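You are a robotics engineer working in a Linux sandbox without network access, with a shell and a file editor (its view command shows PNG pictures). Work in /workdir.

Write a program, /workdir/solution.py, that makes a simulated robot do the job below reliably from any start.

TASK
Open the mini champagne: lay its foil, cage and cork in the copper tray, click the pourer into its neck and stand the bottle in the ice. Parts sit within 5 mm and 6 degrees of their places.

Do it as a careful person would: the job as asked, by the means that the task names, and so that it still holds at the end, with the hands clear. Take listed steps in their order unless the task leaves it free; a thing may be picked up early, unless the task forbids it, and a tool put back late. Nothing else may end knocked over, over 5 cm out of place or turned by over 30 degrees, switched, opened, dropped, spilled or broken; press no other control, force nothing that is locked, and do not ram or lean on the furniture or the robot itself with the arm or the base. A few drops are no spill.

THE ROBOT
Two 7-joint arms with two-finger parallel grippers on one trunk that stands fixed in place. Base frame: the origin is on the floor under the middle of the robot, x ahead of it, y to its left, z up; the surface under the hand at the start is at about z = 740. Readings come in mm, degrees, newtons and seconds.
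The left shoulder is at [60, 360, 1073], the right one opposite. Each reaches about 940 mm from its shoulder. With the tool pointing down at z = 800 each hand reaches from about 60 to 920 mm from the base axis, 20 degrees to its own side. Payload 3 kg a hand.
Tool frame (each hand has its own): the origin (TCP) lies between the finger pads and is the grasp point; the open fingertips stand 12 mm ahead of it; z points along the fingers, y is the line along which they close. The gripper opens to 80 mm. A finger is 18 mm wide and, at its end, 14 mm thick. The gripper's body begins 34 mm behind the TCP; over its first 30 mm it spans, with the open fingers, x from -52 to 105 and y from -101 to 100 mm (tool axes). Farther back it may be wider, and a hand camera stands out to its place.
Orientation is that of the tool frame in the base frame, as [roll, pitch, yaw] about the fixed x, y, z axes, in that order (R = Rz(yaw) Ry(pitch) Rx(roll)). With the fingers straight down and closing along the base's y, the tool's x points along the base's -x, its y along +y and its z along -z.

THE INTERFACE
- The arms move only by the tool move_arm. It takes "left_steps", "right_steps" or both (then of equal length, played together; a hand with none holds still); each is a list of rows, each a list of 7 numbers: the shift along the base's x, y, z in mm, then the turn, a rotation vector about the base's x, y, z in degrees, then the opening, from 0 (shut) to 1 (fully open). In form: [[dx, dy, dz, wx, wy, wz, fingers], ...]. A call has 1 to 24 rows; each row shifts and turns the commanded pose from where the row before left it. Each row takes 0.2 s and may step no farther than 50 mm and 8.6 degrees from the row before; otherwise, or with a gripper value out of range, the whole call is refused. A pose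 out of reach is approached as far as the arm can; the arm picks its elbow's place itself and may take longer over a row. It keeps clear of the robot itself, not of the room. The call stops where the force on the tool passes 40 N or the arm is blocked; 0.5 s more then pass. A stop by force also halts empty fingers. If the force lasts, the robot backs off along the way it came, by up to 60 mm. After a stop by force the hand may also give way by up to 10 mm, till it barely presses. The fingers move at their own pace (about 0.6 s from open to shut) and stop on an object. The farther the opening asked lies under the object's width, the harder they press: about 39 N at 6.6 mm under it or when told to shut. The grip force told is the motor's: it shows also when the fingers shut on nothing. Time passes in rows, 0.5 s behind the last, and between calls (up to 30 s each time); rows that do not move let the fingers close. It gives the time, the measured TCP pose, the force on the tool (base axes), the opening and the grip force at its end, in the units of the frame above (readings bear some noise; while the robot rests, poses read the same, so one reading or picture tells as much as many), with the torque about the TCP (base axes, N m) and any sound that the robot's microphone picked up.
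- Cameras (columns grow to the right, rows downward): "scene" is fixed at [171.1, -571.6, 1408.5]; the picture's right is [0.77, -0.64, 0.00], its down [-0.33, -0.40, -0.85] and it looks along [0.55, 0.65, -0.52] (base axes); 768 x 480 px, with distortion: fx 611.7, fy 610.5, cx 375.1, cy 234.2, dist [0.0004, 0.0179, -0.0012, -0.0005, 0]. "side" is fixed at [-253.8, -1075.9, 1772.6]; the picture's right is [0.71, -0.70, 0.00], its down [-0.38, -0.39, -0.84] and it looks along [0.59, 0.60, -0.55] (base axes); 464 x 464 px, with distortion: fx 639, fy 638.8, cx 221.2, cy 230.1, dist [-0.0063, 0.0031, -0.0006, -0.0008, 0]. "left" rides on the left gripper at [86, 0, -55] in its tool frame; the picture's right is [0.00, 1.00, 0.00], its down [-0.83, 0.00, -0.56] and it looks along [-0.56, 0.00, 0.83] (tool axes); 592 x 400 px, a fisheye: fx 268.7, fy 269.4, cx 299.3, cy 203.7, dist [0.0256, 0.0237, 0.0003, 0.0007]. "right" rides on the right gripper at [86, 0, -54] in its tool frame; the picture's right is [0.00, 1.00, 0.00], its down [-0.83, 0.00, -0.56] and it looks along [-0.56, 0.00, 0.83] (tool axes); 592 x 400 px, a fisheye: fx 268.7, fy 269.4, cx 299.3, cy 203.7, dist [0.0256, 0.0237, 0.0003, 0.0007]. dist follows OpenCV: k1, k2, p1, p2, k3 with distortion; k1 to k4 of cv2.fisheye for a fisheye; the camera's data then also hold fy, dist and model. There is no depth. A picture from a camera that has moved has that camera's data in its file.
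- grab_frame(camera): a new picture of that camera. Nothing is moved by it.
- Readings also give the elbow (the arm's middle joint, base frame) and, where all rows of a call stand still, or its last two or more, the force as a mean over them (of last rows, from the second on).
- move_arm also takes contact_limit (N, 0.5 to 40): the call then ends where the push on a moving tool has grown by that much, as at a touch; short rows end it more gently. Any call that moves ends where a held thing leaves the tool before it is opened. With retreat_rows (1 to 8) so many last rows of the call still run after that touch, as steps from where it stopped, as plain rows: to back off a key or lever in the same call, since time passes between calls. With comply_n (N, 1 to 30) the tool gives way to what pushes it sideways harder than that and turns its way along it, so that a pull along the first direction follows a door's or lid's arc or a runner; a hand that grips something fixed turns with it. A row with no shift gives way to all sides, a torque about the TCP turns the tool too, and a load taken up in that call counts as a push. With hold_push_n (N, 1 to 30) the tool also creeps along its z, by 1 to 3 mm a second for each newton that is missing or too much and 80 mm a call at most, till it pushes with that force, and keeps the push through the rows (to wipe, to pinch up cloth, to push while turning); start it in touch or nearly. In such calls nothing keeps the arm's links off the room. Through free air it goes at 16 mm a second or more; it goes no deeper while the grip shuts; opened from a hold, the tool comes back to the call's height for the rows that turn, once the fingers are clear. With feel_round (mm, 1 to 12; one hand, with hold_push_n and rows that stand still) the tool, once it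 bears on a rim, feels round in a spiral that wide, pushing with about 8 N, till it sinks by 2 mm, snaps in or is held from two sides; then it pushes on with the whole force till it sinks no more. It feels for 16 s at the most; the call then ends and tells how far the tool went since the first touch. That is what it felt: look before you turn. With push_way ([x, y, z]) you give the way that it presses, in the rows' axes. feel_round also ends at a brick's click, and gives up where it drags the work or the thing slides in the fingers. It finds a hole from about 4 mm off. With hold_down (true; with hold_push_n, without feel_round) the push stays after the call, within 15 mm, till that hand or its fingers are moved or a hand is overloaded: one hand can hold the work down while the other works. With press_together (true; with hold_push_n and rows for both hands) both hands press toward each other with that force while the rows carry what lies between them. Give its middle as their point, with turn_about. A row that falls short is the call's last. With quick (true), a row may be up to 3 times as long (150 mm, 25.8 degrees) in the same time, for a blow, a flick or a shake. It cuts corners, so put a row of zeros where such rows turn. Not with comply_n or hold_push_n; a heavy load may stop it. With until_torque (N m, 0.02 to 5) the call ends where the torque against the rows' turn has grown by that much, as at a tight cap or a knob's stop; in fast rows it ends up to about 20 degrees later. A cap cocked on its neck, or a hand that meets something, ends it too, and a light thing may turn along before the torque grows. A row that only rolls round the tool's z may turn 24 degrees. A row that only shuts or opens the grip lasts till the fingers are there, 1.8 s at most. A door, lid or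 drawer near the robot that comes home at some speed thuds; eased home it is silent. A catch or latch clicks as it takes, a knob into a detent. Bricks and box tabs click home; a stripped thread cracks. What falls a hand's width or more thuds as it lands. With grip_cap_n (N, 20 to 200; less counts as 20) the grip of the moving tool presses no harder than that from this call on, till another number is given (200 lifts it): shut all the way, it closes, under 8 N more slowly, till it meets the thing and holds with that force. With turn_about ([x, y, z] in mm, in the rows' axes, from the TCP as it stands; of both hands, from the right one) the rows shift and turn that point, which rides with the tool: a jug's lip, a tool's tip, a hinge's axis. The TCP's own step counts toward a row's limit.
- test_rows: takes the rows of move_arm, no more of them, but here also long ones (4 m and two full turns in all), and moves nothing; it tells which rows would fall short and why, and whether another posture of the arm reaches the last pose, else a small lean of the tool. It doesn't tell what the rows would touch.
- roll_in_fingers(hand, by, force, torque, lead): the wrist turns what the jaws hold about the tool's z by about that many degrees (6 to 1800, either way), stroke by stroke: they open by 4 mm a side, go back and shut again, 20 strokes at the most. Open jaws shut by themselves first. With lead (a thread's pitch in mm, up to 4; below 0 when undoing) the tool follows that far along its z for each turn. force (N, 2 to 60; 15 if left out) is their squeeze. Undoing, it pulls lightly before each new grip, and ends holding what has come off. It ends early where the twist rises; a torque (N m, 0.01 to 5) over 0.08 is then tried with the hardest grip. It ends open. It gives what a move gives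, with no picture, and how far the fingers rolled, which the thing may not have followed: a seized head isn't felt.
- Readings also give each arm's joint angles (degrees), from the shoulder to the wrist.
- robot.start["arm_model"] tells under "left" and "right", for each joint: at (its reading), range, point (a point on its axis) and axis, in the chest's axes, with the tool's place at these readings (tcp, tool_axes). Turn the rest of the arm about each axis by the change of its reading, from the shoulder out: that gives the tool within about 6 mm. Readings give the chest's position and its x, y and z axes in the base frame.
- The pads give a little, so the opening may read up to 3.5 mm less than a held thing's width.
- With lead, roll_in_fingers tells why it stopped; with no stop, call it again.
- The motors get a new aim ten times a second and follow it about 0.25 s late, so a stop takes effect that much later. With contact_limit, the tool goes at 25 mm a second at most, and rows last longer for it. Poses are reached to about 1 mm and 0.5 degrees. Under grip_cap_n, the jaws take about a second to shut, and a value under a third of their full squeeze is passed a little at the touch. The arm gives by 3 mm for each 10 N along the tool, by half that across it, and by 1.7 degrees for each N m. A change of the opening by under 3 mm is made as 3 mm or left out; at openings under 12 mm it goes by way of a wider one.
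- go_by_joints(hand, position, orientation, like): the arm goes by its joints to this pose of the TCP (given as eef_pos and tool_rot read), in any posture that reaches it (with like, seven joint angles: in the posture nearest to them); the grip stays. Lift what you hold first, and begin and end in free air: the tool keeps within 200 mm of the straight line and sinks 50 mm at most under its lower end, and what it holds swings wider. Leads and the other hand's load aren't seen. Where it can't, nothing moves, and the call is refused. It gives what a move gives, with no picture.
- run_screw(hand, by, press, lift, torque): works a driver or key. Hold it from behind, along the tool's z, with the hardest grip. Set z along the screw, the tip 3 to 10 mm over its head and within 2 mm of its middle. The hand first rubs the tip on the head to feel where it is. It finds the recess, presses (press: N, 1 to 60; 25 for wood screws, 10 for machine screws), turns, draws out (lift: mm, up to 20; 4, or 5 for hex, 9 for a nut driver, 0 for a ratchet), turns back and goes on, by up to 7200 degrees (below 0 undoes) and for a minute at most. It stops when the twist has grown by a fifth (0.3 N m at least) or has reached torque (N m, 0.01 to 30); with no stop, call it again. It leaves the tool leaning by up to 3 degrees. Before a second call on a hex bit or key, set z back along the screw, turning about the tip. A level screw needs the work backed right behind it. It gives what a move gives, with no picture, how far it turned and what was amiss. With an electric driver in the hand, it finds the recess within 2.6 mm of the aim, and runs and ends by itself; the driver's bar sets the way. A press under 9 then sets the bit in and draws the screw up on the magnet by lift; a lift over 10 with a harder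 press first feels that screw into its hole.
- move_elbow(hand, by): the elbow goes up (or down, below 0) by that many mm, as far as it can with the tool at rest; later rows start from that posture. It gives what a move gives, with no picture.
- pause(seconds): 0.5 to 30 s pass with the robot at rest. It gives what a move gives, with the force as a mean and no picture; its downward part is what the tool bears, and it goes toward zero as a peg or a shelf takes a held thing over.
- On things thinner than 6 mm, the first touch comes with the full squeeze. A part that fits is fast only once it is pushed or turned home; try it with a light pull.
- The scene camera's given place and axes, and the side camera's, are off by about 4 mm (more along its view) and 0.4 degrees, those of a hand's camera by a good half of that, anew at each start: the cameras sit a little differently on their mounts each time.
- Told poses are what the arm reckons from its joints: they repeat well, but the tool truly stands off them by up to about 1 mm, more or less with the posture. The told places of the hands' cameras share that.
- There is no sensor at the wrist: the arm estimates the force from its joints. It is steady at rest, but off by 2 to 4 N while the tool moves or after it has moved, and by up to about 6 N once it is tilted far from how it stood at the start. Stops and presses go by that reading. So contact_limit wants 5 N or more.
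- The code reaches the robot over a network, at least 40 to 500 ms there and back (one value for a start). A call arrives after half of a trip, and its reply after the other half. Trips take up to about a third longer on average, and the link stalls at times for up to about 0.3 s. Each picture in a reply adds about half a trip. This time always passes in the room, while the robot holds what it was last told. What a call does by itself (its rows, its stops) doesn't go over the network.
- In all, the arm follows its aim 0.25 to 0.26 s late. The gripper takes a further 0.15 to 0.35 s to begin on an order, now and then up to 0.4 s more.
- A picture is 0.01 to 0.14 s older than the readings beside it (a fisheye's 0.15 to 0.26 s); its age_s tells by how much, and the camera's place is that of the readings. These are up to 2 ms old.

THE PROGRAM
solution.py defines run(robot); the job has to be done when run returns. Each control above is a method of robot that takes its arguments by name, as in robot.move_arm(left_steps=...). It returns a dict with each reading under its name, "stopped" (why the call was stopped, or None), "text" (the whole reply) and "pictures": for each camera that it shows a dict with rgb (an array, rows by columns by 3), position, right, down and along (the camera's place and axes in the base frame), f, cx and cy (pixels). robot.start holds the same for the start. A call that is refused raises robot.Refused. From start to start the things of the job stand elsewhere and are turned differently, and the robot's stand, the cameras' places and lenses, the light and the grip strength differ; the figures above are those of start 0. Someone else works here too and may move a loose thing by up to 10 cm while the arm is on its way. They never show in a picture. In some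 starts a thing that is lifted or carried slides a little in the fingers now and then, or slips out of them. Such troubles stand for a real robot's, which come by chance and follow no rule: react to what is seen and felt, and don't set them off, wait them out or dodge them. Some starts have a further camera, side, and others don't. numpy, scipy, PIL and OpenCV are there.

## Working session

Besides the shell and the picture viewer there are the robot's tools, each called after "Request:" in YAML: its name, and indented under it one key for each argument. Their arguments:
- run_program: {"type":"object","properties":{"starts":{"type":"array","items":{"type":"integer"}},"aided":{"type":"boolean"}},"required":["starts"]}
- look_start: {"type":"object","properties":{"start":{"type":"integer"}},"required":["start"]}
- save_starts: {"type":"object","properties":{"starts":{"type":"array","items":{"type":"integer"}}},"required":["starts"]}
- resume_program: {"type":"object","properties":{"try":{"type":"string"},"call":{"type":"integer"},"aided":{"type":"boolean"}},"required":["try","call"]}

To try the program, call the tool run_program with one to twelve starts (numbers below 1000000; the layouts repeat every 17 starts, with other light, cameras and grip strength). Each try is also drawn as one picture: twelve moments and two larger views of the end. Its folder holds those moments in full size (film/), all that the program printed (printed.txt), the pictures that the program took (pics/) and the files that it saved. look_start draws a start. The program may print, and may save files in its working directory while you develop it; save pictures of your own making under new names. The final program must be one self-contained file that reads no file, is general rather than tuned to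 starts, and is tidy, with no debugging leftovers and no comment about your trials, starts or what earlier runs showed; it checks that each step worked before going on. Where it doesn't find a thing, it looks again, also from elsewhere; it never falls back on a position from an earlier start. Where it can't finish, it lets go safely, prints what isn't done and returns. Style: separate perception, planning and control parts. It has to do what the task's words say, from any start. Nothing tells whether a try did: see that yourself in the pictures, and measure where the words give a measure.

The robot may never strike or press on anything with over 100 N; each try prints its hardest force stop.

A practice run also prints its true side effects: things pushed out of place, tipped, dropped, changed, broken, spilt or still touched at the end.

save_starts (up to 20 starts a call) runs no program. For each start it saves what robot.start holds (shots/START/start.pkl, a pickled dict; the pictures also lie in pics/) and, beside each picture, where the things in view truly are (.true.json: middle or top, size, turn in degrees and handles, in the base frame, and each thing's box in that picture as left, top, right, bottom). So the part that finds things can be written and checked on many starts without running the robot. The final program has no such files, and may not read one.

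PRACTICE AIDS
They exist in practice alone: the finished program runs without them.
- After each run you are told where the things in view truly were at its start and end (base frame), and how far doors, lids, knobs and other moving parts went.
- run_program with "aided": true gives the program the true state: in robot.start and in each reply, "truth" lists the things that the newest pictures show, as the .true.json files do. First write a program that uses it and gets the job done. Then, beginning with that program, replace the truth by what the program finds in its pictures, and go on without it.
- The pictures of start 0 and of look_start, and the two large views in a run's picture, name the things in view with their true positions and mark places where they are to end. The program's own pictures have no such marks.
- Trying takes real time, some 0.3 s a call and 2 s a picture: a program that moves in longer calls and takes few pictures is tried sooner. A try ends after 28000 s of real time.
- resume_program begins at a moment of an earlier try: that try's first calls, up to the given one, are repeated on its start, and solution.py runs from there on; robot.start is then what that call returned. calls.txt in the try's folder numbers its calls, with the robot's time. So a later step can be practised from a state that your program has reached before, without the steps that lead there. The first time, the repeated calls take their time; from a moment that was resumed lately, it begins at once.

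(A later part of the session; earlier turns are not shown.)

```bash
cd /workdir; cat src/d_plan.py | head -c 29000
```

```text
# ======================================================================================
# Planning
# ======================================================================================

LEAST_GAP = 2.5         # between the hand and anything that it is not to touch
ROOMY_GAP = 14.0        # more room than this gains nothing
SWING_GAP = 30.0        # while the arm swings by its joints
WRIST_BERTH = 113.0     # the robot keeps a wrist's centre this far from the balls that cover the other arm
FAR = 35.0              # distances are not worked out beyond this
ROW_SHIFT, ROW_TURN = 35.0, 7.0
TRAY_SHIFT, TRAY_TURN = 42.0, 23.0      # by which the tray may be slid; it then still counts as in its place
SPINS = Pose(axes=about(UP, HEADINGS))

# No camera watches the room beside the robot, so the arms stay out of it. There is least room on
# the left, where the elbow is therefore carried inside its shoulder.
SIDES = [box((160, 375, 1360), (1500, 1500, 2500)), box((140, 425, 900), (400, 1500, 1360)),
         box((-900, 525, 0), (1500, 1500, 2500)), box((-900, -1500, 0), (1500, -780, 2500))]
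ELBOW_SWING = {'left': 0.4, 'right': 0.0}     # sine of its angle off the vertical


class NoWay(Exception):
    """No motion was found that is in reach and clear of everything."""


class Arm:
    """Kinematics of one arm, for stacks of joint angles."""

    def __init__(self, start, side):
        model = start['arm_model'][side]
        chest = Pose(start['chest position'], np.array(start['chest axes']).T)
        self.side = side
        self.zero = np.array(model['at'])
        self.low, self.high = np.array(model['range']).T
        self.points = chest.place(np.array(model['point']))
        self.axes = unit(np.array(model['axis']) @ chest.axes.T)
        self.tool = chest @ Pose(model['tcp'], Rotation.from_matrix(np.array(model['tool_axes']).T).as_matrix())
        self.shoulder = self.points[0]
        self.column = drum(122, TABLE, self.shoulder[2] + 70).moved(Pose(self.shoulder * (1, 1, 0)))
        self.inward = -np.sign(self.shoulder[1])
        self.cross = np.cross(np.eye(3), self.axes[:, None])
        self.swing = ELBOW_SWING[side]
        self.shunned = []   # postures at which the arm was stopped, or to which it would not go

    def forward(self, joints):
        """The tool's pose, and a point and the axis of each joint."""
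        angle = np.radians(joints - self.zero)[..., None, None]
        spins = np.eye(3) + np.sin(angle) * self.cross + (1 - np.cos(angle)) * (self.cross @ self.cross)
        shifts = self.points - (spins @ self.points[..., None])[..., 0]
        rot, at = np.eye(3), np.zeros(3)
        points, axes = [], []
        for i in range(7):
            at, rot = at + (rot @ shifts[..., i, :, None])[..., 0], rot @ spins[..., i, :, :]
            points.append(at + rot @ self.points[i])
            axes.append(rot @ self.axes[i])
        return Pose(at, rot) @ self.tool, np.stack(points, -2), np.stack(axes, -2)

    def approach(self, joints, goal, rounds, swing=None):
        """Joint angles that put the tool at `goal`, and by how far they miss it."""
        for _ in range(rounds):
            tool, points, axes = self.forward(joints)
            miss = np.concatenate([goal.at - tool.at, 3.5 * turn_of(goal.axes @ np.swapaxes(tool.axes, -1, -2))], -1)
            slopes = np.concatenate([np.cross(axes, tool.at[..., None, :] - points), 200 * axes], -1)
            inverse = slopes @ np.linalg.inv(np.swapaxes(slopes, -1, -2) @ slopes + 30 * np.eye(6))
            step = (inverse @ miss[..., None])[..., 0]
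            if swing is not None:
                elbow, wrist = points[..., 3, :] - self.shoulder, unit(points[..., 5, :] - self.shoulder)
                inward = self.inward * unit(np.cross(UP, wrist))
                pull = np.sum(np.cross(axes, elbow[..., None, :]) * inward[..., None, :], -1) * (np.arange(7) < 3)
                pull = pull - (inverse @ (np.swapaxes(slopes, -1, -2) @ pull[..., None]))[..., 0]
                lack = swing * np.linalg.norm(np.cross(elbow, wrist), axis=-1) - np.sum(elbow * inward, -1)
                step = step + pull * (lack / (np.sum(pull * pull, -1) + 5000))[..., None]
            step = np.degrees(step)
            joints = joints + step * 20 / np.maximum(np.abs(step).max(-1, keepdims=True), 20)
            joints = np.clip(joints, self.low, self.high)
        return joints, np.linalg.norm(miss, axis=-1)

    def near(self, joints, goal):
        """The posture for a goal that is nearest to the given one, with the elbow in its usual place."""
        return self.approach(self.approach(joints, goal, 22, self.swing)[0], goal, 4)[0]

    def solve(self, goals):
        """A natural posture for each goal, and its strain (infinite if out of reach)."""
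        joints = np.tile([70 * self.swing, 35, -70 * self.swing, 100, 0, 60, 0], (len(goals), 1))
        now = self.forward(joints[0])[0]
        swing = wrap(bearing(goals.at - 200 * goals.z - self.shoulder) - bearing(now.at - self.shoulder))
        joints[:, 0] += swing * self.axes[0, 2]
        now, _, axes = self.forward(joints)
        middle = (self.low[6] + self.high[6]) / 2
        roll = np.sum(turn_of(goals.axes @ np.swapaxes(now.axes, -1, -2)) * axes[:, 6], -1)
        joints[:, 6] = middle + 0.8 * wrap(roll - middle)
        joints, miss = self.approach(self.near(joints, goals), goals, 1)
        return joints, np.where(miss < 1, self.strain(joints), np.inf)

    def track(self, joints, path):
        """The postures that rows along `path` lead to, and the worst strain among them."""
        postures, worst = [], 0.0
        for goal in path:
            reached, miss = self.approach(joints, goal, 4)
            worst = max(worst, self.strain(reached))
            if miss > 1.5 or np.abs(reached - joints).max() > 25 or worst == np.inf:
                return None, np.inf
            postures.append(joints := reached)
        return np.array(postures), worst

    def strain(self, joints):
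        """Zero for an easy posture; grows near the joints' ends, at full stretch and near shunned postures."""
        low, high = self.low.copy(), self.high.copy()
        low[3], high[5] = 28.0, 150.0
        room = np.minimum(joints - low, high - joints)
        doubt = sum(2 * ramp(np.abs(joints - posture).max(-1), 30, 5) for posture in self.shunned)
        return np.where(room.min(-1) < 7, np.inf, np.sum(np.maximum(1 - room / 28, 0) ** 2, -1) + doubt)

    def links(self, joints):
        """Balls that cover the arm from the elbow to the wrist: centres and radii."""
        tool, points, axes = self.forward(joints)
        elbow, wrist, along, across = points[..., 3, :], points[..., 5, :], axes[..., 4, :], axes[..., 5, :]
        back = along * np.sign(np.sum(along * (elbow - wrist), -1, keepdims=True))
        balls = [(elbow + 58 * axes[..., 3, :], 60), (elbow - 58 * axes[..., 3, :], 60),
                 (points[..., 2, :] * 0.8 + self.shoulder * 0.2, 65), (wrist + 300 * back, 65), (wrist + 215 * back, 62),
                 (wrist + 150 * back - 70 * across, 45), (wrist + 80 * back - 80 * across, 45),
                 (wrist - 70 * across, 60), (wrist, 58), (tool.at - 215 * tool.z, 52)]
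        return np.stack([centre for centre, _ in balls], -2), np.array([radius for _, radius in balls], float)

    def solids(self, joints, width):
        balls = [ball(*pair) for pair in zip(*self.links(joints))]
        return hand_solids(self.forward(joints)[0], width) + balls + [self.column]


def clearance(solids, tools, skin, floor=TABLE - 1.5):
    """The least distance from the solids and the table to points that ride with each of the tool poses."""
    points = tools.place(skin)
    low, high = points.min(1), points.max(1)
    least = np.minimum(low[:, 2] - floor, FAR)
    for solid in solids:
        bottom, top = solid.bounds()
        near = (np.maximum(low - top, bottom - high).max(1) < least) & (least > 0)
        if near.any():
            least[near] = np.minimum(least[near], solid.distance(points[near]).min(1))
    return least


BODY_SKIN = np.concatenate([solid.skin(9 if solid.bounds()[1][2] > -60 else 15) for solid in HAND_BODY])
BODY_SKIN = BODY_SKIN[np.min([solid.distance(BODY_SKIN) for solid in HAND_BODY], axis=0) > -0.5]
FINGER_ROOM = 5.0       # fingers need less room than the rest: they work next to things


@cache
def finger_skin(width):
    return np.concatenate([solid.skin(9) for solid in fingers(width)])


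def hand_gap(solids, tools, width):
    """How much room the hand has at each of these poses."""
    if len(tools) > 200:
        return np.concatenate([hand_gap(solids, tools[i:i + 200], width) for i in range(0, len(tools), 200)])
    finger_gap = clearance(solids, tools, finger_skin(width))
    return np.minimum(clearance(solids, tools, BODY_SKIN), finger_gap + FINGER_ROOM * (finger_gap >= LEAST_GAP))


def crowding(gap):
    return np.where(gap < LEAST_GAP, np.inf, 2 * np.maximum(1 - gap / ROOMY_GAP, 0) ** 2)


def sweep(a, b, long_way=False, shift=ROW_SHIFT, angle=ROW_TURN):
    """Poses from a to b that turn about the vertical and tilt about the closing line."""
    spin = wrap(bearing(b.axes[:, 1]) - bearing(a.axes[:, 1]))
    spin -= 360 * np.sign(spin) * long_way
    rest = turn_of((about(UP, spin) @ a.axes).T @ b.axes)
    rows = max(np.linalg.norm(b.at - a.at) / shift, (abs(spin) + np.linalg.norm(rest)) / angle)
    if rows < 1e-4:
        return []
    share = np.linspace(0, 1, int(np.ceil(rows)) + 1)[1:]
    return list(Pose(a.at + np.outer(share, b.at - a.at), about(UP, share * spin) @ a.axes @ turn(np.outer(share, rest))))


def at_least(pose, height):
    return pose.shifted(UP * max(height - pose.at[2], 0))


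def backed(tool, by):
    return tool.shifted(-by * tool.z)


@dataclass(frozen=True)
class Grip:
    """How a thing is taken and carried."""
    spots: tuple        # height on its axis and offset of the TCP towards the hand, the best first
    opening: float
    squeezes: tuple     # the next is used when the fingers have slid off
    lift: float         # how far it is raised before it is carried off
    standoff: float = 50.0
    tilts: tuple = tuple(np.arange(-180, 180, 7.5))
    spin_costs: tuple = (0.0,) * len(HEADINGS)      # for each of SPINS about the thing's axis

    @cache
    def holds(self, shape):
        """The poses that the thing may have in the tool's frame, and the cost of each."""
        poses, costs = [], []
        for rank, (height, offset) in enumerate(self.spots):
            for tilt in self.tilts:
                grasp = Pose((-offset * np.sign(tilt), 0, height), hand_frame(0, tilt))[None]
                pads = grasp.place(finger_skin(width_across(shape, height)))[0]
                fits = np.min(level_distance(pads, 0) - np.interp(pads[:, 2], shape.heights, shape.radii, 0, 0)) > -1
                gap = clearance(shape.solids, grasp, BODY_SKIN, -np.inf)[0]
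                if fits and gap > LEAST_GAP and (20 < abs(tilt) < 160 or not offset):
                    poses.append(grasp.inverse())
                    costs.append(0.1 * rank + crowding(2 * gap) / 4)
        return join(poses), np.array(costs)


def width_across(shape, height):
    return 2 * shape.radius_at(height + np.linspace(-7, 7, 8)).max()


def fits_between(shape, height, width):
    """Whether fingers that read this width may be holding the shape at this height."""
    return -4.5 < width - width_across(shape, height) < 2.5


GENTLE, FIRM = (20, 26, 32, 200), (200,)
OFF_THE_WIRES = tuple(np.interp(np.abs(HEADINGS % 90 - 45), (5, 15, 25, 35), (8, 3, 0.2, 0)))     # a wire digs into a pad and sticks
GRIPS = {FOIL: Grip(((33, 0), (28, 0)), 54, GENTLE, 64),
         CAGE: Grip(((29, 0), (29, 4)), 47, FIRM, 56, spin_costs=OFF_THE_WIRES),
         CORK: Grip(((32, 0), (32, 4), (28, 0), (2, 0), (2, 9), (-3, 0)), 42, FIRM, 42),
         POURER: Grip(((38, 0), (28, 3)), 43, FIRM, 46),
         BOTTLE: Grip(((176, 0),), 54, FIRM, 10, standoff=70)}
BODY_GRIP = Grip(((83, 1),), FULL_OPENING, FIRM, 5, standoff=75, tilts=(-90,))
WALL_GRIP = Grip(((80, 46),), 52, FIRM, 0, standoff=110, tilts=(-30, -15, 0, 15, 30))     # across the bucket's wall and the ice


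@dataclass
class Load:
    """A thing in the hand."""
    shape: Round
    held: Pose      # in the tool's frame
    grip: Grip
    base: Round = None      # what it was taken off

    def gap(self, solids, tools):
        heights = np.linspace(0, self.shape.length, 3 + int(self.shape.length // 12))
        rings = np.concatenate([RING[::5] * self.shape.radius_at(h) + UP * h for h in heights])
        return clearance(solids, tools, self.held.place(rings), floor=TABLE - ROOMY_GAP)

    def solids(self, tool):
        return [solid.moved(tool @ self.held) for solid in self.shape.solids]

    def slid(self, width):
        """The load as it must have slid along its axis for the fingers to be this far apart."""
        gripped = self.held.inverse().at[2]
        fitting = [h for h in np.arange(self.shape.length) if fits_between(self.shape, h, width)]
        height = min([gripped] * int(fits_between(self.shape, gripped, width)) + fitting, key=lambda h: abs(h - gripped), default=gripped)
        return replace(self, held=self.held @ Pose(UP * (gripped - height)))


@dataclass(eq=False)
class Goal:
    """The poses at which a thing may be put, in the frame of the thing `anchor` (or of the robot)."""
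    places: Pose
    costs: np.ndarray   # for each place, and for each of SPINS by which the thing is turned off it
    rise: float         # from how far above it the thing is lowered
    anchor: object = None
    leans: tuple = ()   # ways in which it may be let go leaning: angles across and along the closing line


@dataclass
class Transfer:
    """How a thing is taken for the way to a goal."""
    load: Load
    goal: Goal
    pick: Pose
    posture: np.ndarray     # of the arm as it waits and looks before the pick
    cost: float


def travel(first, last):
    """The cost of going from one posture to another; a wrist that has to flip over makes it dear."""
    return np.sum(((last - first) / (300, 300, 300, 300, 150, 300, 280)) ** 2, -1)


def leant(tools, shape, places, lean):
    """Tool poses that tip a standing thing over the edge of its lower end."""
    along = unit(tools.axes[..., 1] * (1, 1, 0))
    way = unit(lean[0] * np.cross(along, UP) + lean[1] * along)
    end = 0 if places.flat().z[0, 2] > 0 else -1
    pivot = places.at + places.z * shape.heights[end] + shape.radii[end] * way
    return Pose(pivot, turn(np.cross(UP, way) * np.hypot(*lean))) @ tools.shifted(-pivot)


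class Planner:
    """Finds motions for one arm among the given solids."""

    def __init__(self, arm, solids, frames=None):
        self.arm, self.solids, self.frames = arm, solids + [arm.column], frames or {}

    def places(self, goal):
        return self.frames.get(goal.anchor, Pose()) @ goal.places

    def arm_gap(self, postures):
        centres, radii = self.arm.links(postures)
        gaps = [centres[..., 2] - TABLE] + [solid.distance(centres) for solid in self.solids]
        wrist_gaps = [solid.distance(centres[..., -2, :]) - WRIST_BERTH for solid in self.solids if solid.pad]
        return np.min([(np.min(gaps, axis=0) - radii).min(-1), *wrist_gaps], axis=0)

    def outreach(self, postures):
        """How deep the arm reaches into the room at the robot's sides."""
        centres, radii = self.arm.links(postures)
        return np.max([radii - side.distance(centres) for side in SIDES], axis=(0, -1))

    def rate(self, tools, width):
        """The cost of each tool pose, and a posture for it."""
        cost, postures = np.full(len(tools), np.inf), np.zeros((len(tools), 7))
        free = np.linalg.norm(backed(tools, 207).at - self.arm.shoulder, axis=1) < 820
        if free.any():
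            cost[free] = crowding(hand_gap(self.solids, tools[free], width))
        free = np.isfinite(cost)
        if free.any():
            postures[free], strain = self.arm.solve(tools[free])
            cost[free] += strain + crowding(self.arm_gap(postures[free]) / 2)
            cost[free] += crowding(LEAST_GAP - self.outreach(postures[free]) / 4)
        return cost, postures

    def follow(self, joints, path, width, load=None, spare=0.0):
        """The cost of a path from this posture, and the posture at its end."""
        if not path:
            return 0.0, joints
        postures, cost = self.arm.track(joints, path)
        if postures is None:
            return np.inf, None
        tools = join(path)
        gap = min(hand_gap(self.solids, tools, width).min(), self.arm_gap(postures).min() / 2)
        if load:
            gap = min(gap, load.gap(self.solids, tools).min())
        if self.outreach(postures).max() > max(self.outreach(joints), 0):
            return np.inf, None
        return cost + crowding(gap - spare), postures[-1]

    def route(self, joints, start, goal, width, load=None):
        """The lowest good way through the air: its cost, its poses and the posture at its end."""
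        best = np.inf, None, None
        spin = wrap(bearing(goal.axes[:, 1]) - bearing(start.axes[:, 1]))
        low, high = sorted((start.at[2], goal.at[2]))
        for long_way in (False, True)[:1 + (abs(spin) > 50)]:
            for height in (low, (low + high) / 2, high, high + 40, high + 100, high + 170):
                a, b = at_least(start, height), at_least(goal, height)
                path = sweep(start, a) + sweep(a, b, long_way) + sweep(b, goal)
                cost, posture = self.follow(joints, path, width, load, spare=1.5)
                cost += (height - low) / 400 + long_way * 0.3
                if cost < best[0]:
                    best = cost, path, posture
                if best[0] < (height - low) / 400 + 0.5:
                    return best
        return best

    def swing_clear(self, joints, goal, width):
        """Whether the arm can go straight by its joints from one posture to the other."""
        if self.arm.strain(goal) >= 2:
            return False
        postures = np.linspace(joints, goal, 3 + int(np.abs(goal - joints).max() / 4))
        tools, outreach = self.arm.forward(postures)[0], self.outreach(postures)
        straight = np.linspace(tools.at[0], tools.at[-1], len(postures))
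        return (np.linalg.norm(tools.at - straight, axis=1).max() < 170 and tools.at[:, 2].min() > straight[:, 2].min() - 35
                and outreach.max() < max(outreach[0] + 1, 0)
                and self.arm_gap(postures).min() > SWING_GAP and hand_gap(self.solids, tools, width).min() > SWING_GAP)

    def swings(self, first, last, width, choices):
        """Postures by which the arm can swing from one posture to the other, or None; so many stops between are tried."""
        if self.swing_clear(first, last, width):
            return [last]
        chance = np.random.default_rng(0)
        stops = first + chance.uniform(-0.1, 1.1, (1500, 1)) * (last - first) + chance.normal(0, (30, 15, 8, 15, 20, 15, 15), (1500, 7))
        stops += chance.normal(0, 25, (1500, 1)) * (1, 0, -1, 0, 0, 0, 0)
        stops = stops[np.isfinite(self.arm.strain(stops)) & (self.outreach(stops) < max(self.outreach(first), 0))]
        stops = stops[np.argsort(np.linalg.norm(stops - first, axis=1) + np.linalg.norm(stops - last, axis=1))]
        early, late = [], []
        for stop in stops[:choices]:
            leaves, arrives = self.swing_clear(first, stop, width), self.swing_clear(stop, last, width)
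            if leaves and arrives:
                return [stop, last]
            for a, b in [(stop, b) for b in late[:8] if leaves] + [(a, stop) for a in early[:8] if arrives]:
                if self.swing_clear(a, b, width):
                    return [a, b, last]
            early += [stop] * int(leaves)
            late += [stop] * int(arrives)

    def ways_out(self, joints, width):
        """Paths from this posture into free air, each with the posture at its end."""
        tool = self.arm.forward(joints)[0]
        home = unit((self.arm.shoulder - tool.at) * (1, 1, 0))
        for height, back in ((220, 0), (280, 0), (280, 70), (160, 0), (340, 70), (220, 100), (340, 150), (280, -70), (0, 0)):
            high = at_least(tool, TABLE + height)
            end = high.shifted(back * home)
            if hand_gap(self.solids, end[None], width)[0] > SWING_GAP:
                for path in (sweep(tool, high) + sweep(high, end), sweep(tool, end)):
                    cost, posture = self.follow(joints, path, width)
                    if cost < np.inf and self.arm_gap(posture) > SWING_GAP:
                        yield path, posture
                        break

    def journey(self, joints, posture, width):
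        """How an empty hand gets into a posture: legs that are lists of poses, or postures to swing to."""
        if self.arm.swing and joints[1] < 1:
            # The elbow is behind the shoulder; it comes over the top while the arm is turned inward.
            stops = [np.array([*arm, 0, 70, joints[6]]) for arm in ((-15, -20, 78, 128), (77, 3, -5, 124))]
            if all(self.swing_clear(a, b, width) for a, b in zip([joints] + stops, stops)):
                return stops + self.journey(stops[-1], posture, width)
        start, goal = self.arm.forward(joints)[0], self.arm.forward(posture)[0]
        cost, path, reached = self.route(joints, start, goal, width)
        if cost < 2.5 and np.abs(reached - posture).max() < 20:
            return [path]
        pairs = list(product(*[islice(self.ways_out(end, width), 3) for end in (joints, posture)]))
        for choices in (0, 500):
            for (leaving, first), (arriving, last) in pairs[::4] if choices else pairs:
                if stops := self.swings(first, last, width, choices):
                    return [leaving, *stops, arriving[-2::-1] + [goal]]
        if path is None:
            raise NoWay(f'the {self.arm.side} arm has no clear way')
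        return [path]

    def stations(self, tools, width):
        """Costs and postures for tool poses by thing, by spin about the thing's axis and by hold.

        Where the thing lies on its side, only the spins with a level closing line count.
        """
        slant = np.abs(tools.axes[..., 2, 1])
        level = (slant < slant.min(1, keepdims=True) + 0.02) & (tools.z[..., 2] < 0.05)
        costs, postures = np.full(level.shape, np.inf), np.zeros(level.shape + (7,))
        costs[level], postures[level] = self.rate(tools[level], width)
        costs += 0.5 * (1 + tools.z[..., 2])
        if self.arm.side == 'left':     # it comes from its own side and leaves the middle to the right arm
            costs += 3 * (1 - tools.z @ towards(-55))
        return costs, postures

    def pickings(self, things, held, grip):
        tools = things[:, None, None] @ SPINS[:, None] @ held.inverse()
        costs, postures = self.stations(tools, grip.opening)
        return tools, costs + np.array(grip.spin_costs)[:, None], postures

    def placings(self, shape, held, goal, width):
        """Tool poses, costs and postures at a goal, by place and lean, by spin and by hold; and the place of each."""
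        places = self.places(goal)[:, None, None]
        level = places @ SPINS[:, None] @ held.inverse()
        variants = [level] + [leant(level, shape, places, lean) for lean in goal.leans]
        tools = Pose(np.concatenate([v.at for v in variants]), np.concatenate([v.axes for v in variants]))
        leaning = np.repeat([0] + [0.2 + np.hypot(*lean) / 14 for lean in goal.leans], len(places))
        foot = (CAMERA.inverse() @ held).at - goal.rise * (tools.axes @ CAMERA.axes)[..., 2, :]
        unseen = angle_between(unit(foot), UP) > 42
        costs, postures = self.stations(tools, width)
        return tools, costs + leaning[:, None, None] + 1.5 * unseen, postures, np.tile(np.arange(len(places)), len(variants))

    def onward(self, shape, grip, things, goal):
        """For each pose of a thing and each of SPINS: the cost of bringing it from there to the goal."""
        held, hold_costs = grip.holds(shape)
        picking = self.pickings(things, held, grip)[1]
        usable, count = np.isfinite(picking).any((0, 1)), len(HEADINGS)
        if not usable.any():
            return np.full((len(things), count), np.inf)
        _, placing, _, sites = self.placings(shape, held[usable], goal, grip.opening)
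        after = np.array([np.min(placing + np.roll(goal.costs[sites], spin, 1)[..., None], (0, 1)) for spin in range(count)])
        picking = (picking + hold_costs)[..., usable]
        return np.array([np.min(np.roll(picking, -spin, 1) + after, (1, 2)) for spin in range(count)]).T

    def carriage(self, joints, start, place, load, rise):
        """The cost of carrying a load to a place and leaving it there, and the way to above that place."""
        width, above = load.grip.opening, place.shifted(rise * UP)
        cost, path, joints = self.route(joints, start, above, width, load)
        for leg in (sweep(above, place, shift=20), sweep(place, backed(place, load.grip.standoff), shift=20)):
            if cost < np.inf:
                more, joints = self.follow(joints, leg, width)
                cost = max(cost, more)
        return cost, path

    def transfer(self, shape, pose, grip, goal):
        """The best way to take a thing for this goal, or None."""
        held, hold_costs = grip.holds(shape)
        picks, pick_costs, postures = (a[0] for a in self.pickings(pose[None], held, grip))
        for hold in np.flatnonzero(np.isfinite(pick_costs).any(0)):
            shut = finger_skin(width_across(shape, held[hold].inverse().at[2]) - 3)
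            pick_costs[clearance(self.solids, picks[:, hold], shut) < 0, hold] = np.inf
        usable = np.flatnonzero(np.isfinite(pick_costs).any(0))
        if not len(usable):
            return None
        places, place_costs, end_postures, sites = self.placings(shape, held[usable], goal, grip.opening)
        spin, hold = np.nonzero(np.isfinite(pick_costs))
        site, end_spin, end_hold = np.nonzero(np.isfinite(place_costs))
        i, j = np.nonzero(hold[:, None] == usable[end_hold])
        picks, places = picks[spin, hold], places[site, end_spin, end_hold]
        costs = (pick_costs[spin, hold] + hold_costs[hold])[i] + place_costs[site, end_spin, end_hold][j]
        costs += travel(postures[spin, hold][i], end_postures[site, end_spin, end_hold][j])
        costs += goal.costs[sites[site[j]], end_spin[j] - spin[i]]
        best, tried = None, {}
        for k in np.argsort(costs)[:np.isfinite(costs).sum()]:
            if sum(tried.values()) >= 60 or (best and (costs[k] > best.cost - 0.3 or sum(tried.values()) >= 16)):
                break
            ends = ('pick', i[k]), ('place', j[k])
            if any(tried.get(end, 0) >= 2 for end in ends):
                continue
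            tried.update({end: tried.get(end, 0) + 1 for end in ends})
            pick, posture, load = picks[i[k]], postures[spin[i[k]], hold[i[k]]], Load(shape, held[hold[i[k]]], grip)
            lifted = pick.shifted(grip.lift * UP)
            reach_cost, waiting = self.follow(posture, sweep(pick, backed(pick, grip.standoff), shift=17), grip.opening)
            lift_cost, raised = self.follow(posture, sweep(pick, lifted), grip.opening)
            if reach_cost + lift_cost < np.inf:
                cost = costs[k] + max(reach_cost, lift_cost, self.carriage(raised, lifted, places[j[k]], load, goal.rise)[0]) / 2
                if cost < (best.cost if best else np.inf):
                    best = Transfer(replace(load, held=pick.inverse() @ pose), goal, pick, waiting, cost)
        return best

    def delivery(self, joints, tool, load, goal):
        """Where the held thing is to be let go, in the goal's frame, and the way to above there."""
        places, costs, postures, sites = self.placings(load.shape, load.held[None], goal, load.grip.opening)
        places, costs = places.flat(), (costs + goal.costs[sites, :, None] + travel(joints, postures)).ravel()
        best = np.inf, None, None
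        for k in np.argsort(costs)[:min(np.isfinite(costs).sum(), 14)]:
            if costs[k] < best[0] - 0.3:
                cost, path = self.carriage(joints, tool, places[k], load, goal.rise)
                best = min(best, (costs[k] + cost / 2, places[k] @ load.held, path), key=lambda way: way[0])
        if best[0] == np.inf:
            raise NoWay(f'there is no clear way to put down the {load.shape.name}')
        return self.frames.get(goal.anchor, Pose()).inverse() @ best[1], best[2]

    def tow(self, tray, place):
        """The best way to take the tray by its bucket for sliding it to another place, or None."""
        (height, radius), width = WALL_GRIP.spots[0], WALL_GRIP.opening
        headings, tilts, sides = lattice(HEADINGS, WALL_GRIP.tilts, (-90, 90)).T
        grasps = Pose(radius * towards(headings + sides) + (TRAY.bucket_x, 0, height), han
```

```bash
cd /workdir; cat src/d_plan.py | tail -c +29001
```

```text
d_frame(headings, tilts))
        grasps = grasps[clearance(TRAY.solids, grasps, BODY_SKIN, -np.inf) > 2 * LEAST_GAP]
        picks, ends = tray @ grasps, place @ grasps
        (costs, postures), (end_costs, _) = self.rate(picks, width), self.rate(ends, width)
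        # The fingers pass on little torque, so they should be on the line of the friction under the tray.
        start, end = (pose.place(TRAY.weight_centre[None])[0] for pose in (tray, place))
        arc = TRAY.bearing_radius * np.radians(wrap(place.yaw - tray.yaw))
        lever = (TRAY.bearing_radius * arc + np.cross(start - picks.at, end - start)[:, 2]) / np.hypot(level_distance(start, end), arc)
        costs += end_costs + (lever / 30) ** 2 + 1 + picks.z[:, 2]
        for k in np.argsort(costs)[:min(np.isfinite(costs).sum(), 30)]:
            rise, waiting = self.follow(postures[k], sweep(picks[k], backed(picks[k], WALL_GRIP.standoff)), width)
            slide, _ = self.follow(postures[k], sweep(picks[k], ends[k]) + sweep(ends[k], backed(ends[k], WALL_GRIP.standoff)), width)
            if rise + slide < np.inf:
                return Transfer(Load(TRAY, grasps[k].inverse(), WALL_GRIP), None, picks[k], waiting, costs[k])

    def lookout(self, target, distance, used, fronts):
        """A posture from which the camera sees the target: from one of `fronts`, and away from the places already used."""
        headings, tilts = lattice(HEADINGS, (25, 10, -10, -35, -60)).T
        axes = hand_frame(headings, tilts) @ CAMERA.axes
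        cameras = Pose(target - distance * axes[..., 2], axes)
        costs, postures = self.rate(cameras @ CAMERA.inverse(), FULL_OPENING)
        for solid in self.solids:
            costs += 3 * np.array([solid.entry(camera.at, camera.z) < distance - 30 for camera in cameras])
        for eye in used:
            costs += 2 * ramp(np.linalg.norm(cameras.at - eye, axis=1), distance / 2, 0)
        costs += (angle_between(-cameras.z[:, None], fronts).min(1) / 40) ** 2
        if costs.min() == np.inf:
            raise NoWay('there is no place to look from')
        return postures[costs.argmin()]


def spread_out(costs, count, apart):
    """The indices of the cheapest points of AREA that lie at least `apart` from each other."""
    costs, chosen = costs.copy(), []
    while len(chosen) < count and costs.min() < np.inf:
        chosen.append(costs.argmin())
        costs[level_distance(AREA, AREA[chosen[-1]]) < apart] = np.inf
    return np.array(chosen, int)


def shortfall(value, wanted, scale):
    return np.maximum((wanted - value) / scale, 0) ** 2


def free_spin(places, costs, rise, anchor=None):
    return Goal(places, np.zeros((len(places), len(HEADINGS))) + np.reshape(costs, (-1, 1)), rise, anchor)


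def filling_cost(arm, solids, tray):
    """How hard it is for an arm to put the parts into the tray at this pose; under 1 if it has many good ways for each."""
    planner, total = Planner(arm, solids + [solid.moved(tray) for solid in TRAY.solids], {TRAY: tray}), 0.0
    for part in PARTS:
        held, hold_costs = GRIPS[part].holds(part)
        steep = (IN_TRAY[part] @ held.inverse()).z[:, 2] < -0.6
        costs = planner.placings(part, held[steep], tray_goal(part, False), GRIPS[part].opening)[1] + hold_costs[steep]
        total += 1 / (0.05 + np.exp(-2 * costs).sum())
        planner.solids += [solid.moved(tray @ IN_TRAY[part]) for solid in part.solids]
    return total


def tray_in_reach(scene, arm):
    """Where the tray is to be slid, a little, so that the arm reaches the parts' places; None if it may stay."""
    tray, solids = scene.pose(TRAY), scene.solids(TRAY, BOTTLE, *PARTS)
    best = filling_cost(arm, solids, tray) - 1, None
    if best[0] < 0:
        return None
    room, rim = scene.room(TRAY).reshape(len(AREA_X), -1), appearance_of(TRAY).track

    def gap(pose):
        cells = np.clip(np.rint((pose.place(rim) - AREA[0])[:, :2] / CELL).astype(int), 0, np.array(room.shape) - 1)
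        return room[tuple(cells.T)].min()

    nearer = bearing(arm.shoulder - tray.at)
    for spin in np.linspace(-TRAY_TURN, TRAY_TURN, 5):
        places = (Pose(tray.at + share * TRAY_SHIFT * towards(nearer + aside), about(UP, spin) @ tray.axes)
                  for share in (1, 0.5) for aside in (0, -25, 25, -50, 50))
        for place in islice((place for place in places if gap(place) >= min(gap(tray), 20)), 1):
            cost = filling_cost(arm, solids, place) + 0.4 * abs(spin) / TRAY_TURN
            best = min(best, (cost, place), key=lambda way: way[0])
    return best[1]


def work_goal(scene, shoulder):
    """Where the bottle may be opened: in easy reach of the arm at `shoulder`, and out of that arm's ways."""
    reach = level_distance(AREA, shoulder)
    costs = shortfall(-reach, -690, 60) + shortfall(reach, 520, 60) + level_distance(AREA, scene.pose(BOTTLE).at) / 400
    for site in [scene.pose(POURER).at] + [(scene.pose(TRAY) @ place).at for place in IN_TRAY.values()]:
        way = (site - shoulder) * (1, 1, 0)
        nearest = shoulder + np.outer(np.clip((AREA - shoulder) @ way / (way @ way), 0, 1), way)
        aside = level_distance(AREA, nearest) * np.sign(np.cross(way, AREA - shoulder)[:, 2])
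        costs += shortfall(aside, 180, 60)
    room = scene.room(BOTTLE)
    costs += np.where(room < 45, np.inf, shortfall(room, 70, 30))
    spots = spread_out(costs, 16, 25)
    return free_spin(Pose(AREA[spots]), costs[spots], BODY_GRIP.lift)


def staging_spots(scene, thing, near, shoulder, others):
    """Free spots of the table at which a thing may be set down to be taken in another way."""
    reach, room = level_distance(AREA, shoulder), scene.room(thing)
    costs = shortfall(-reach, -640, 60) + shortfall(reach, 500, 60) + level_distance(AREA, near) / 500
    costs += np.where(room < 50, np.inf, shortfall(room, 90, 40)) + shortfall(scene.clutter_distance(), 170, 50)
    costs += shortfall(np.min([solid.distance(AREA + 60 * UP) for solid in others], axis=0), 150, 50)
    in_place = thing is BOTTLE and room[level_distance(AREA, near).argmin()] > 35
    return [near * (1, 1, 0) + TABLE * UP] * int(in_place) + list(AREA[spread_out(costs, 3, 70)])


def rest_goal(shape, spots):
    """Any way of putting a thing down at these spots."""
    ways = [np.eye(3)[None]] + [HEAD_DOWN[None], about(UP, HEADINGS) @ about(EY, 90)] * (shape.name != BOTTLE.name)
    return free_spin(join([shape.resting(spot, axes, TABLE) for spot in spots for axes in ways]), 0, 15)


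def tray_goal(thing, keep_yaw):
    costs = np.where(HEADINGS == 0, 0, np.inf if keep_yaw else 0)[None]
    if thing is BOTTLE:
        return Goal(IN_TRAY[thing][None], costs, TRAY.bucket_top - TRAY.well_floor + 26, TRAY)
    return Goal(IN_TRAY[thing][None], costs, TRAY.bucket_top + 4, TRAY, tuple((0, lean) for lean in (-6, 6, -12, 12, -18, 18, -23, 23)))


NECK_GOAL = free_spin(Pose(UP * SEATS[POURER, BOTTLE])[None], 0, 42, BOTTLE)


def plan_transfer(planner, shape, pose, grip, goal, spots):
    """The next move that brings a thing towards its goal: directly, or by standing or laying it on the table first."""
    best = planner.transfer(shape, pose, grip, replace(goal, leans=()))
    if goal.leans and (best is None or best.cost > 1.5):
        best = planner.transfer(shape, pose, grip, goal) or best
    if best:
        return replace(best, goal=goal)
    upright = planner.places(goal).axes[0]
    for spot in spots:
        standing = shape.resting(spot, upright[None], TABLE)
        stand = Goal(standing, planner.onward(shape, grip, standing, goal), 10 if shape.name == BOTTLE.name else 25)
        if np.isinf(goal.costs).any():
            stand.costs += (wrap(HEADINGS) / 70) ** 2
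        if pose.z @ upright[:, 2] < 0.7:
            stand.leans = tuple((lean, 0) for lean in (-8, 8, -16, 16, -23, 23))
        if best := shape is not POURER and planner.transfer(shape, pose, grip, stand):
            return best
        lying = about(UP, HEADINGS) @ about(EY, 90)
        settled = shape.resting(spot, about(UP, HEADINGS) @ about(EY, shape.tilts[0]), TABLE)
        later = planner.onward(shape, grip, settled, goal if shape is POURER else stand).min(1)
        if best := planner.transfer(shape, pose, grip, free_spin(shape.resting(spot, lying, TABLE), later, 25)):
            return best
```

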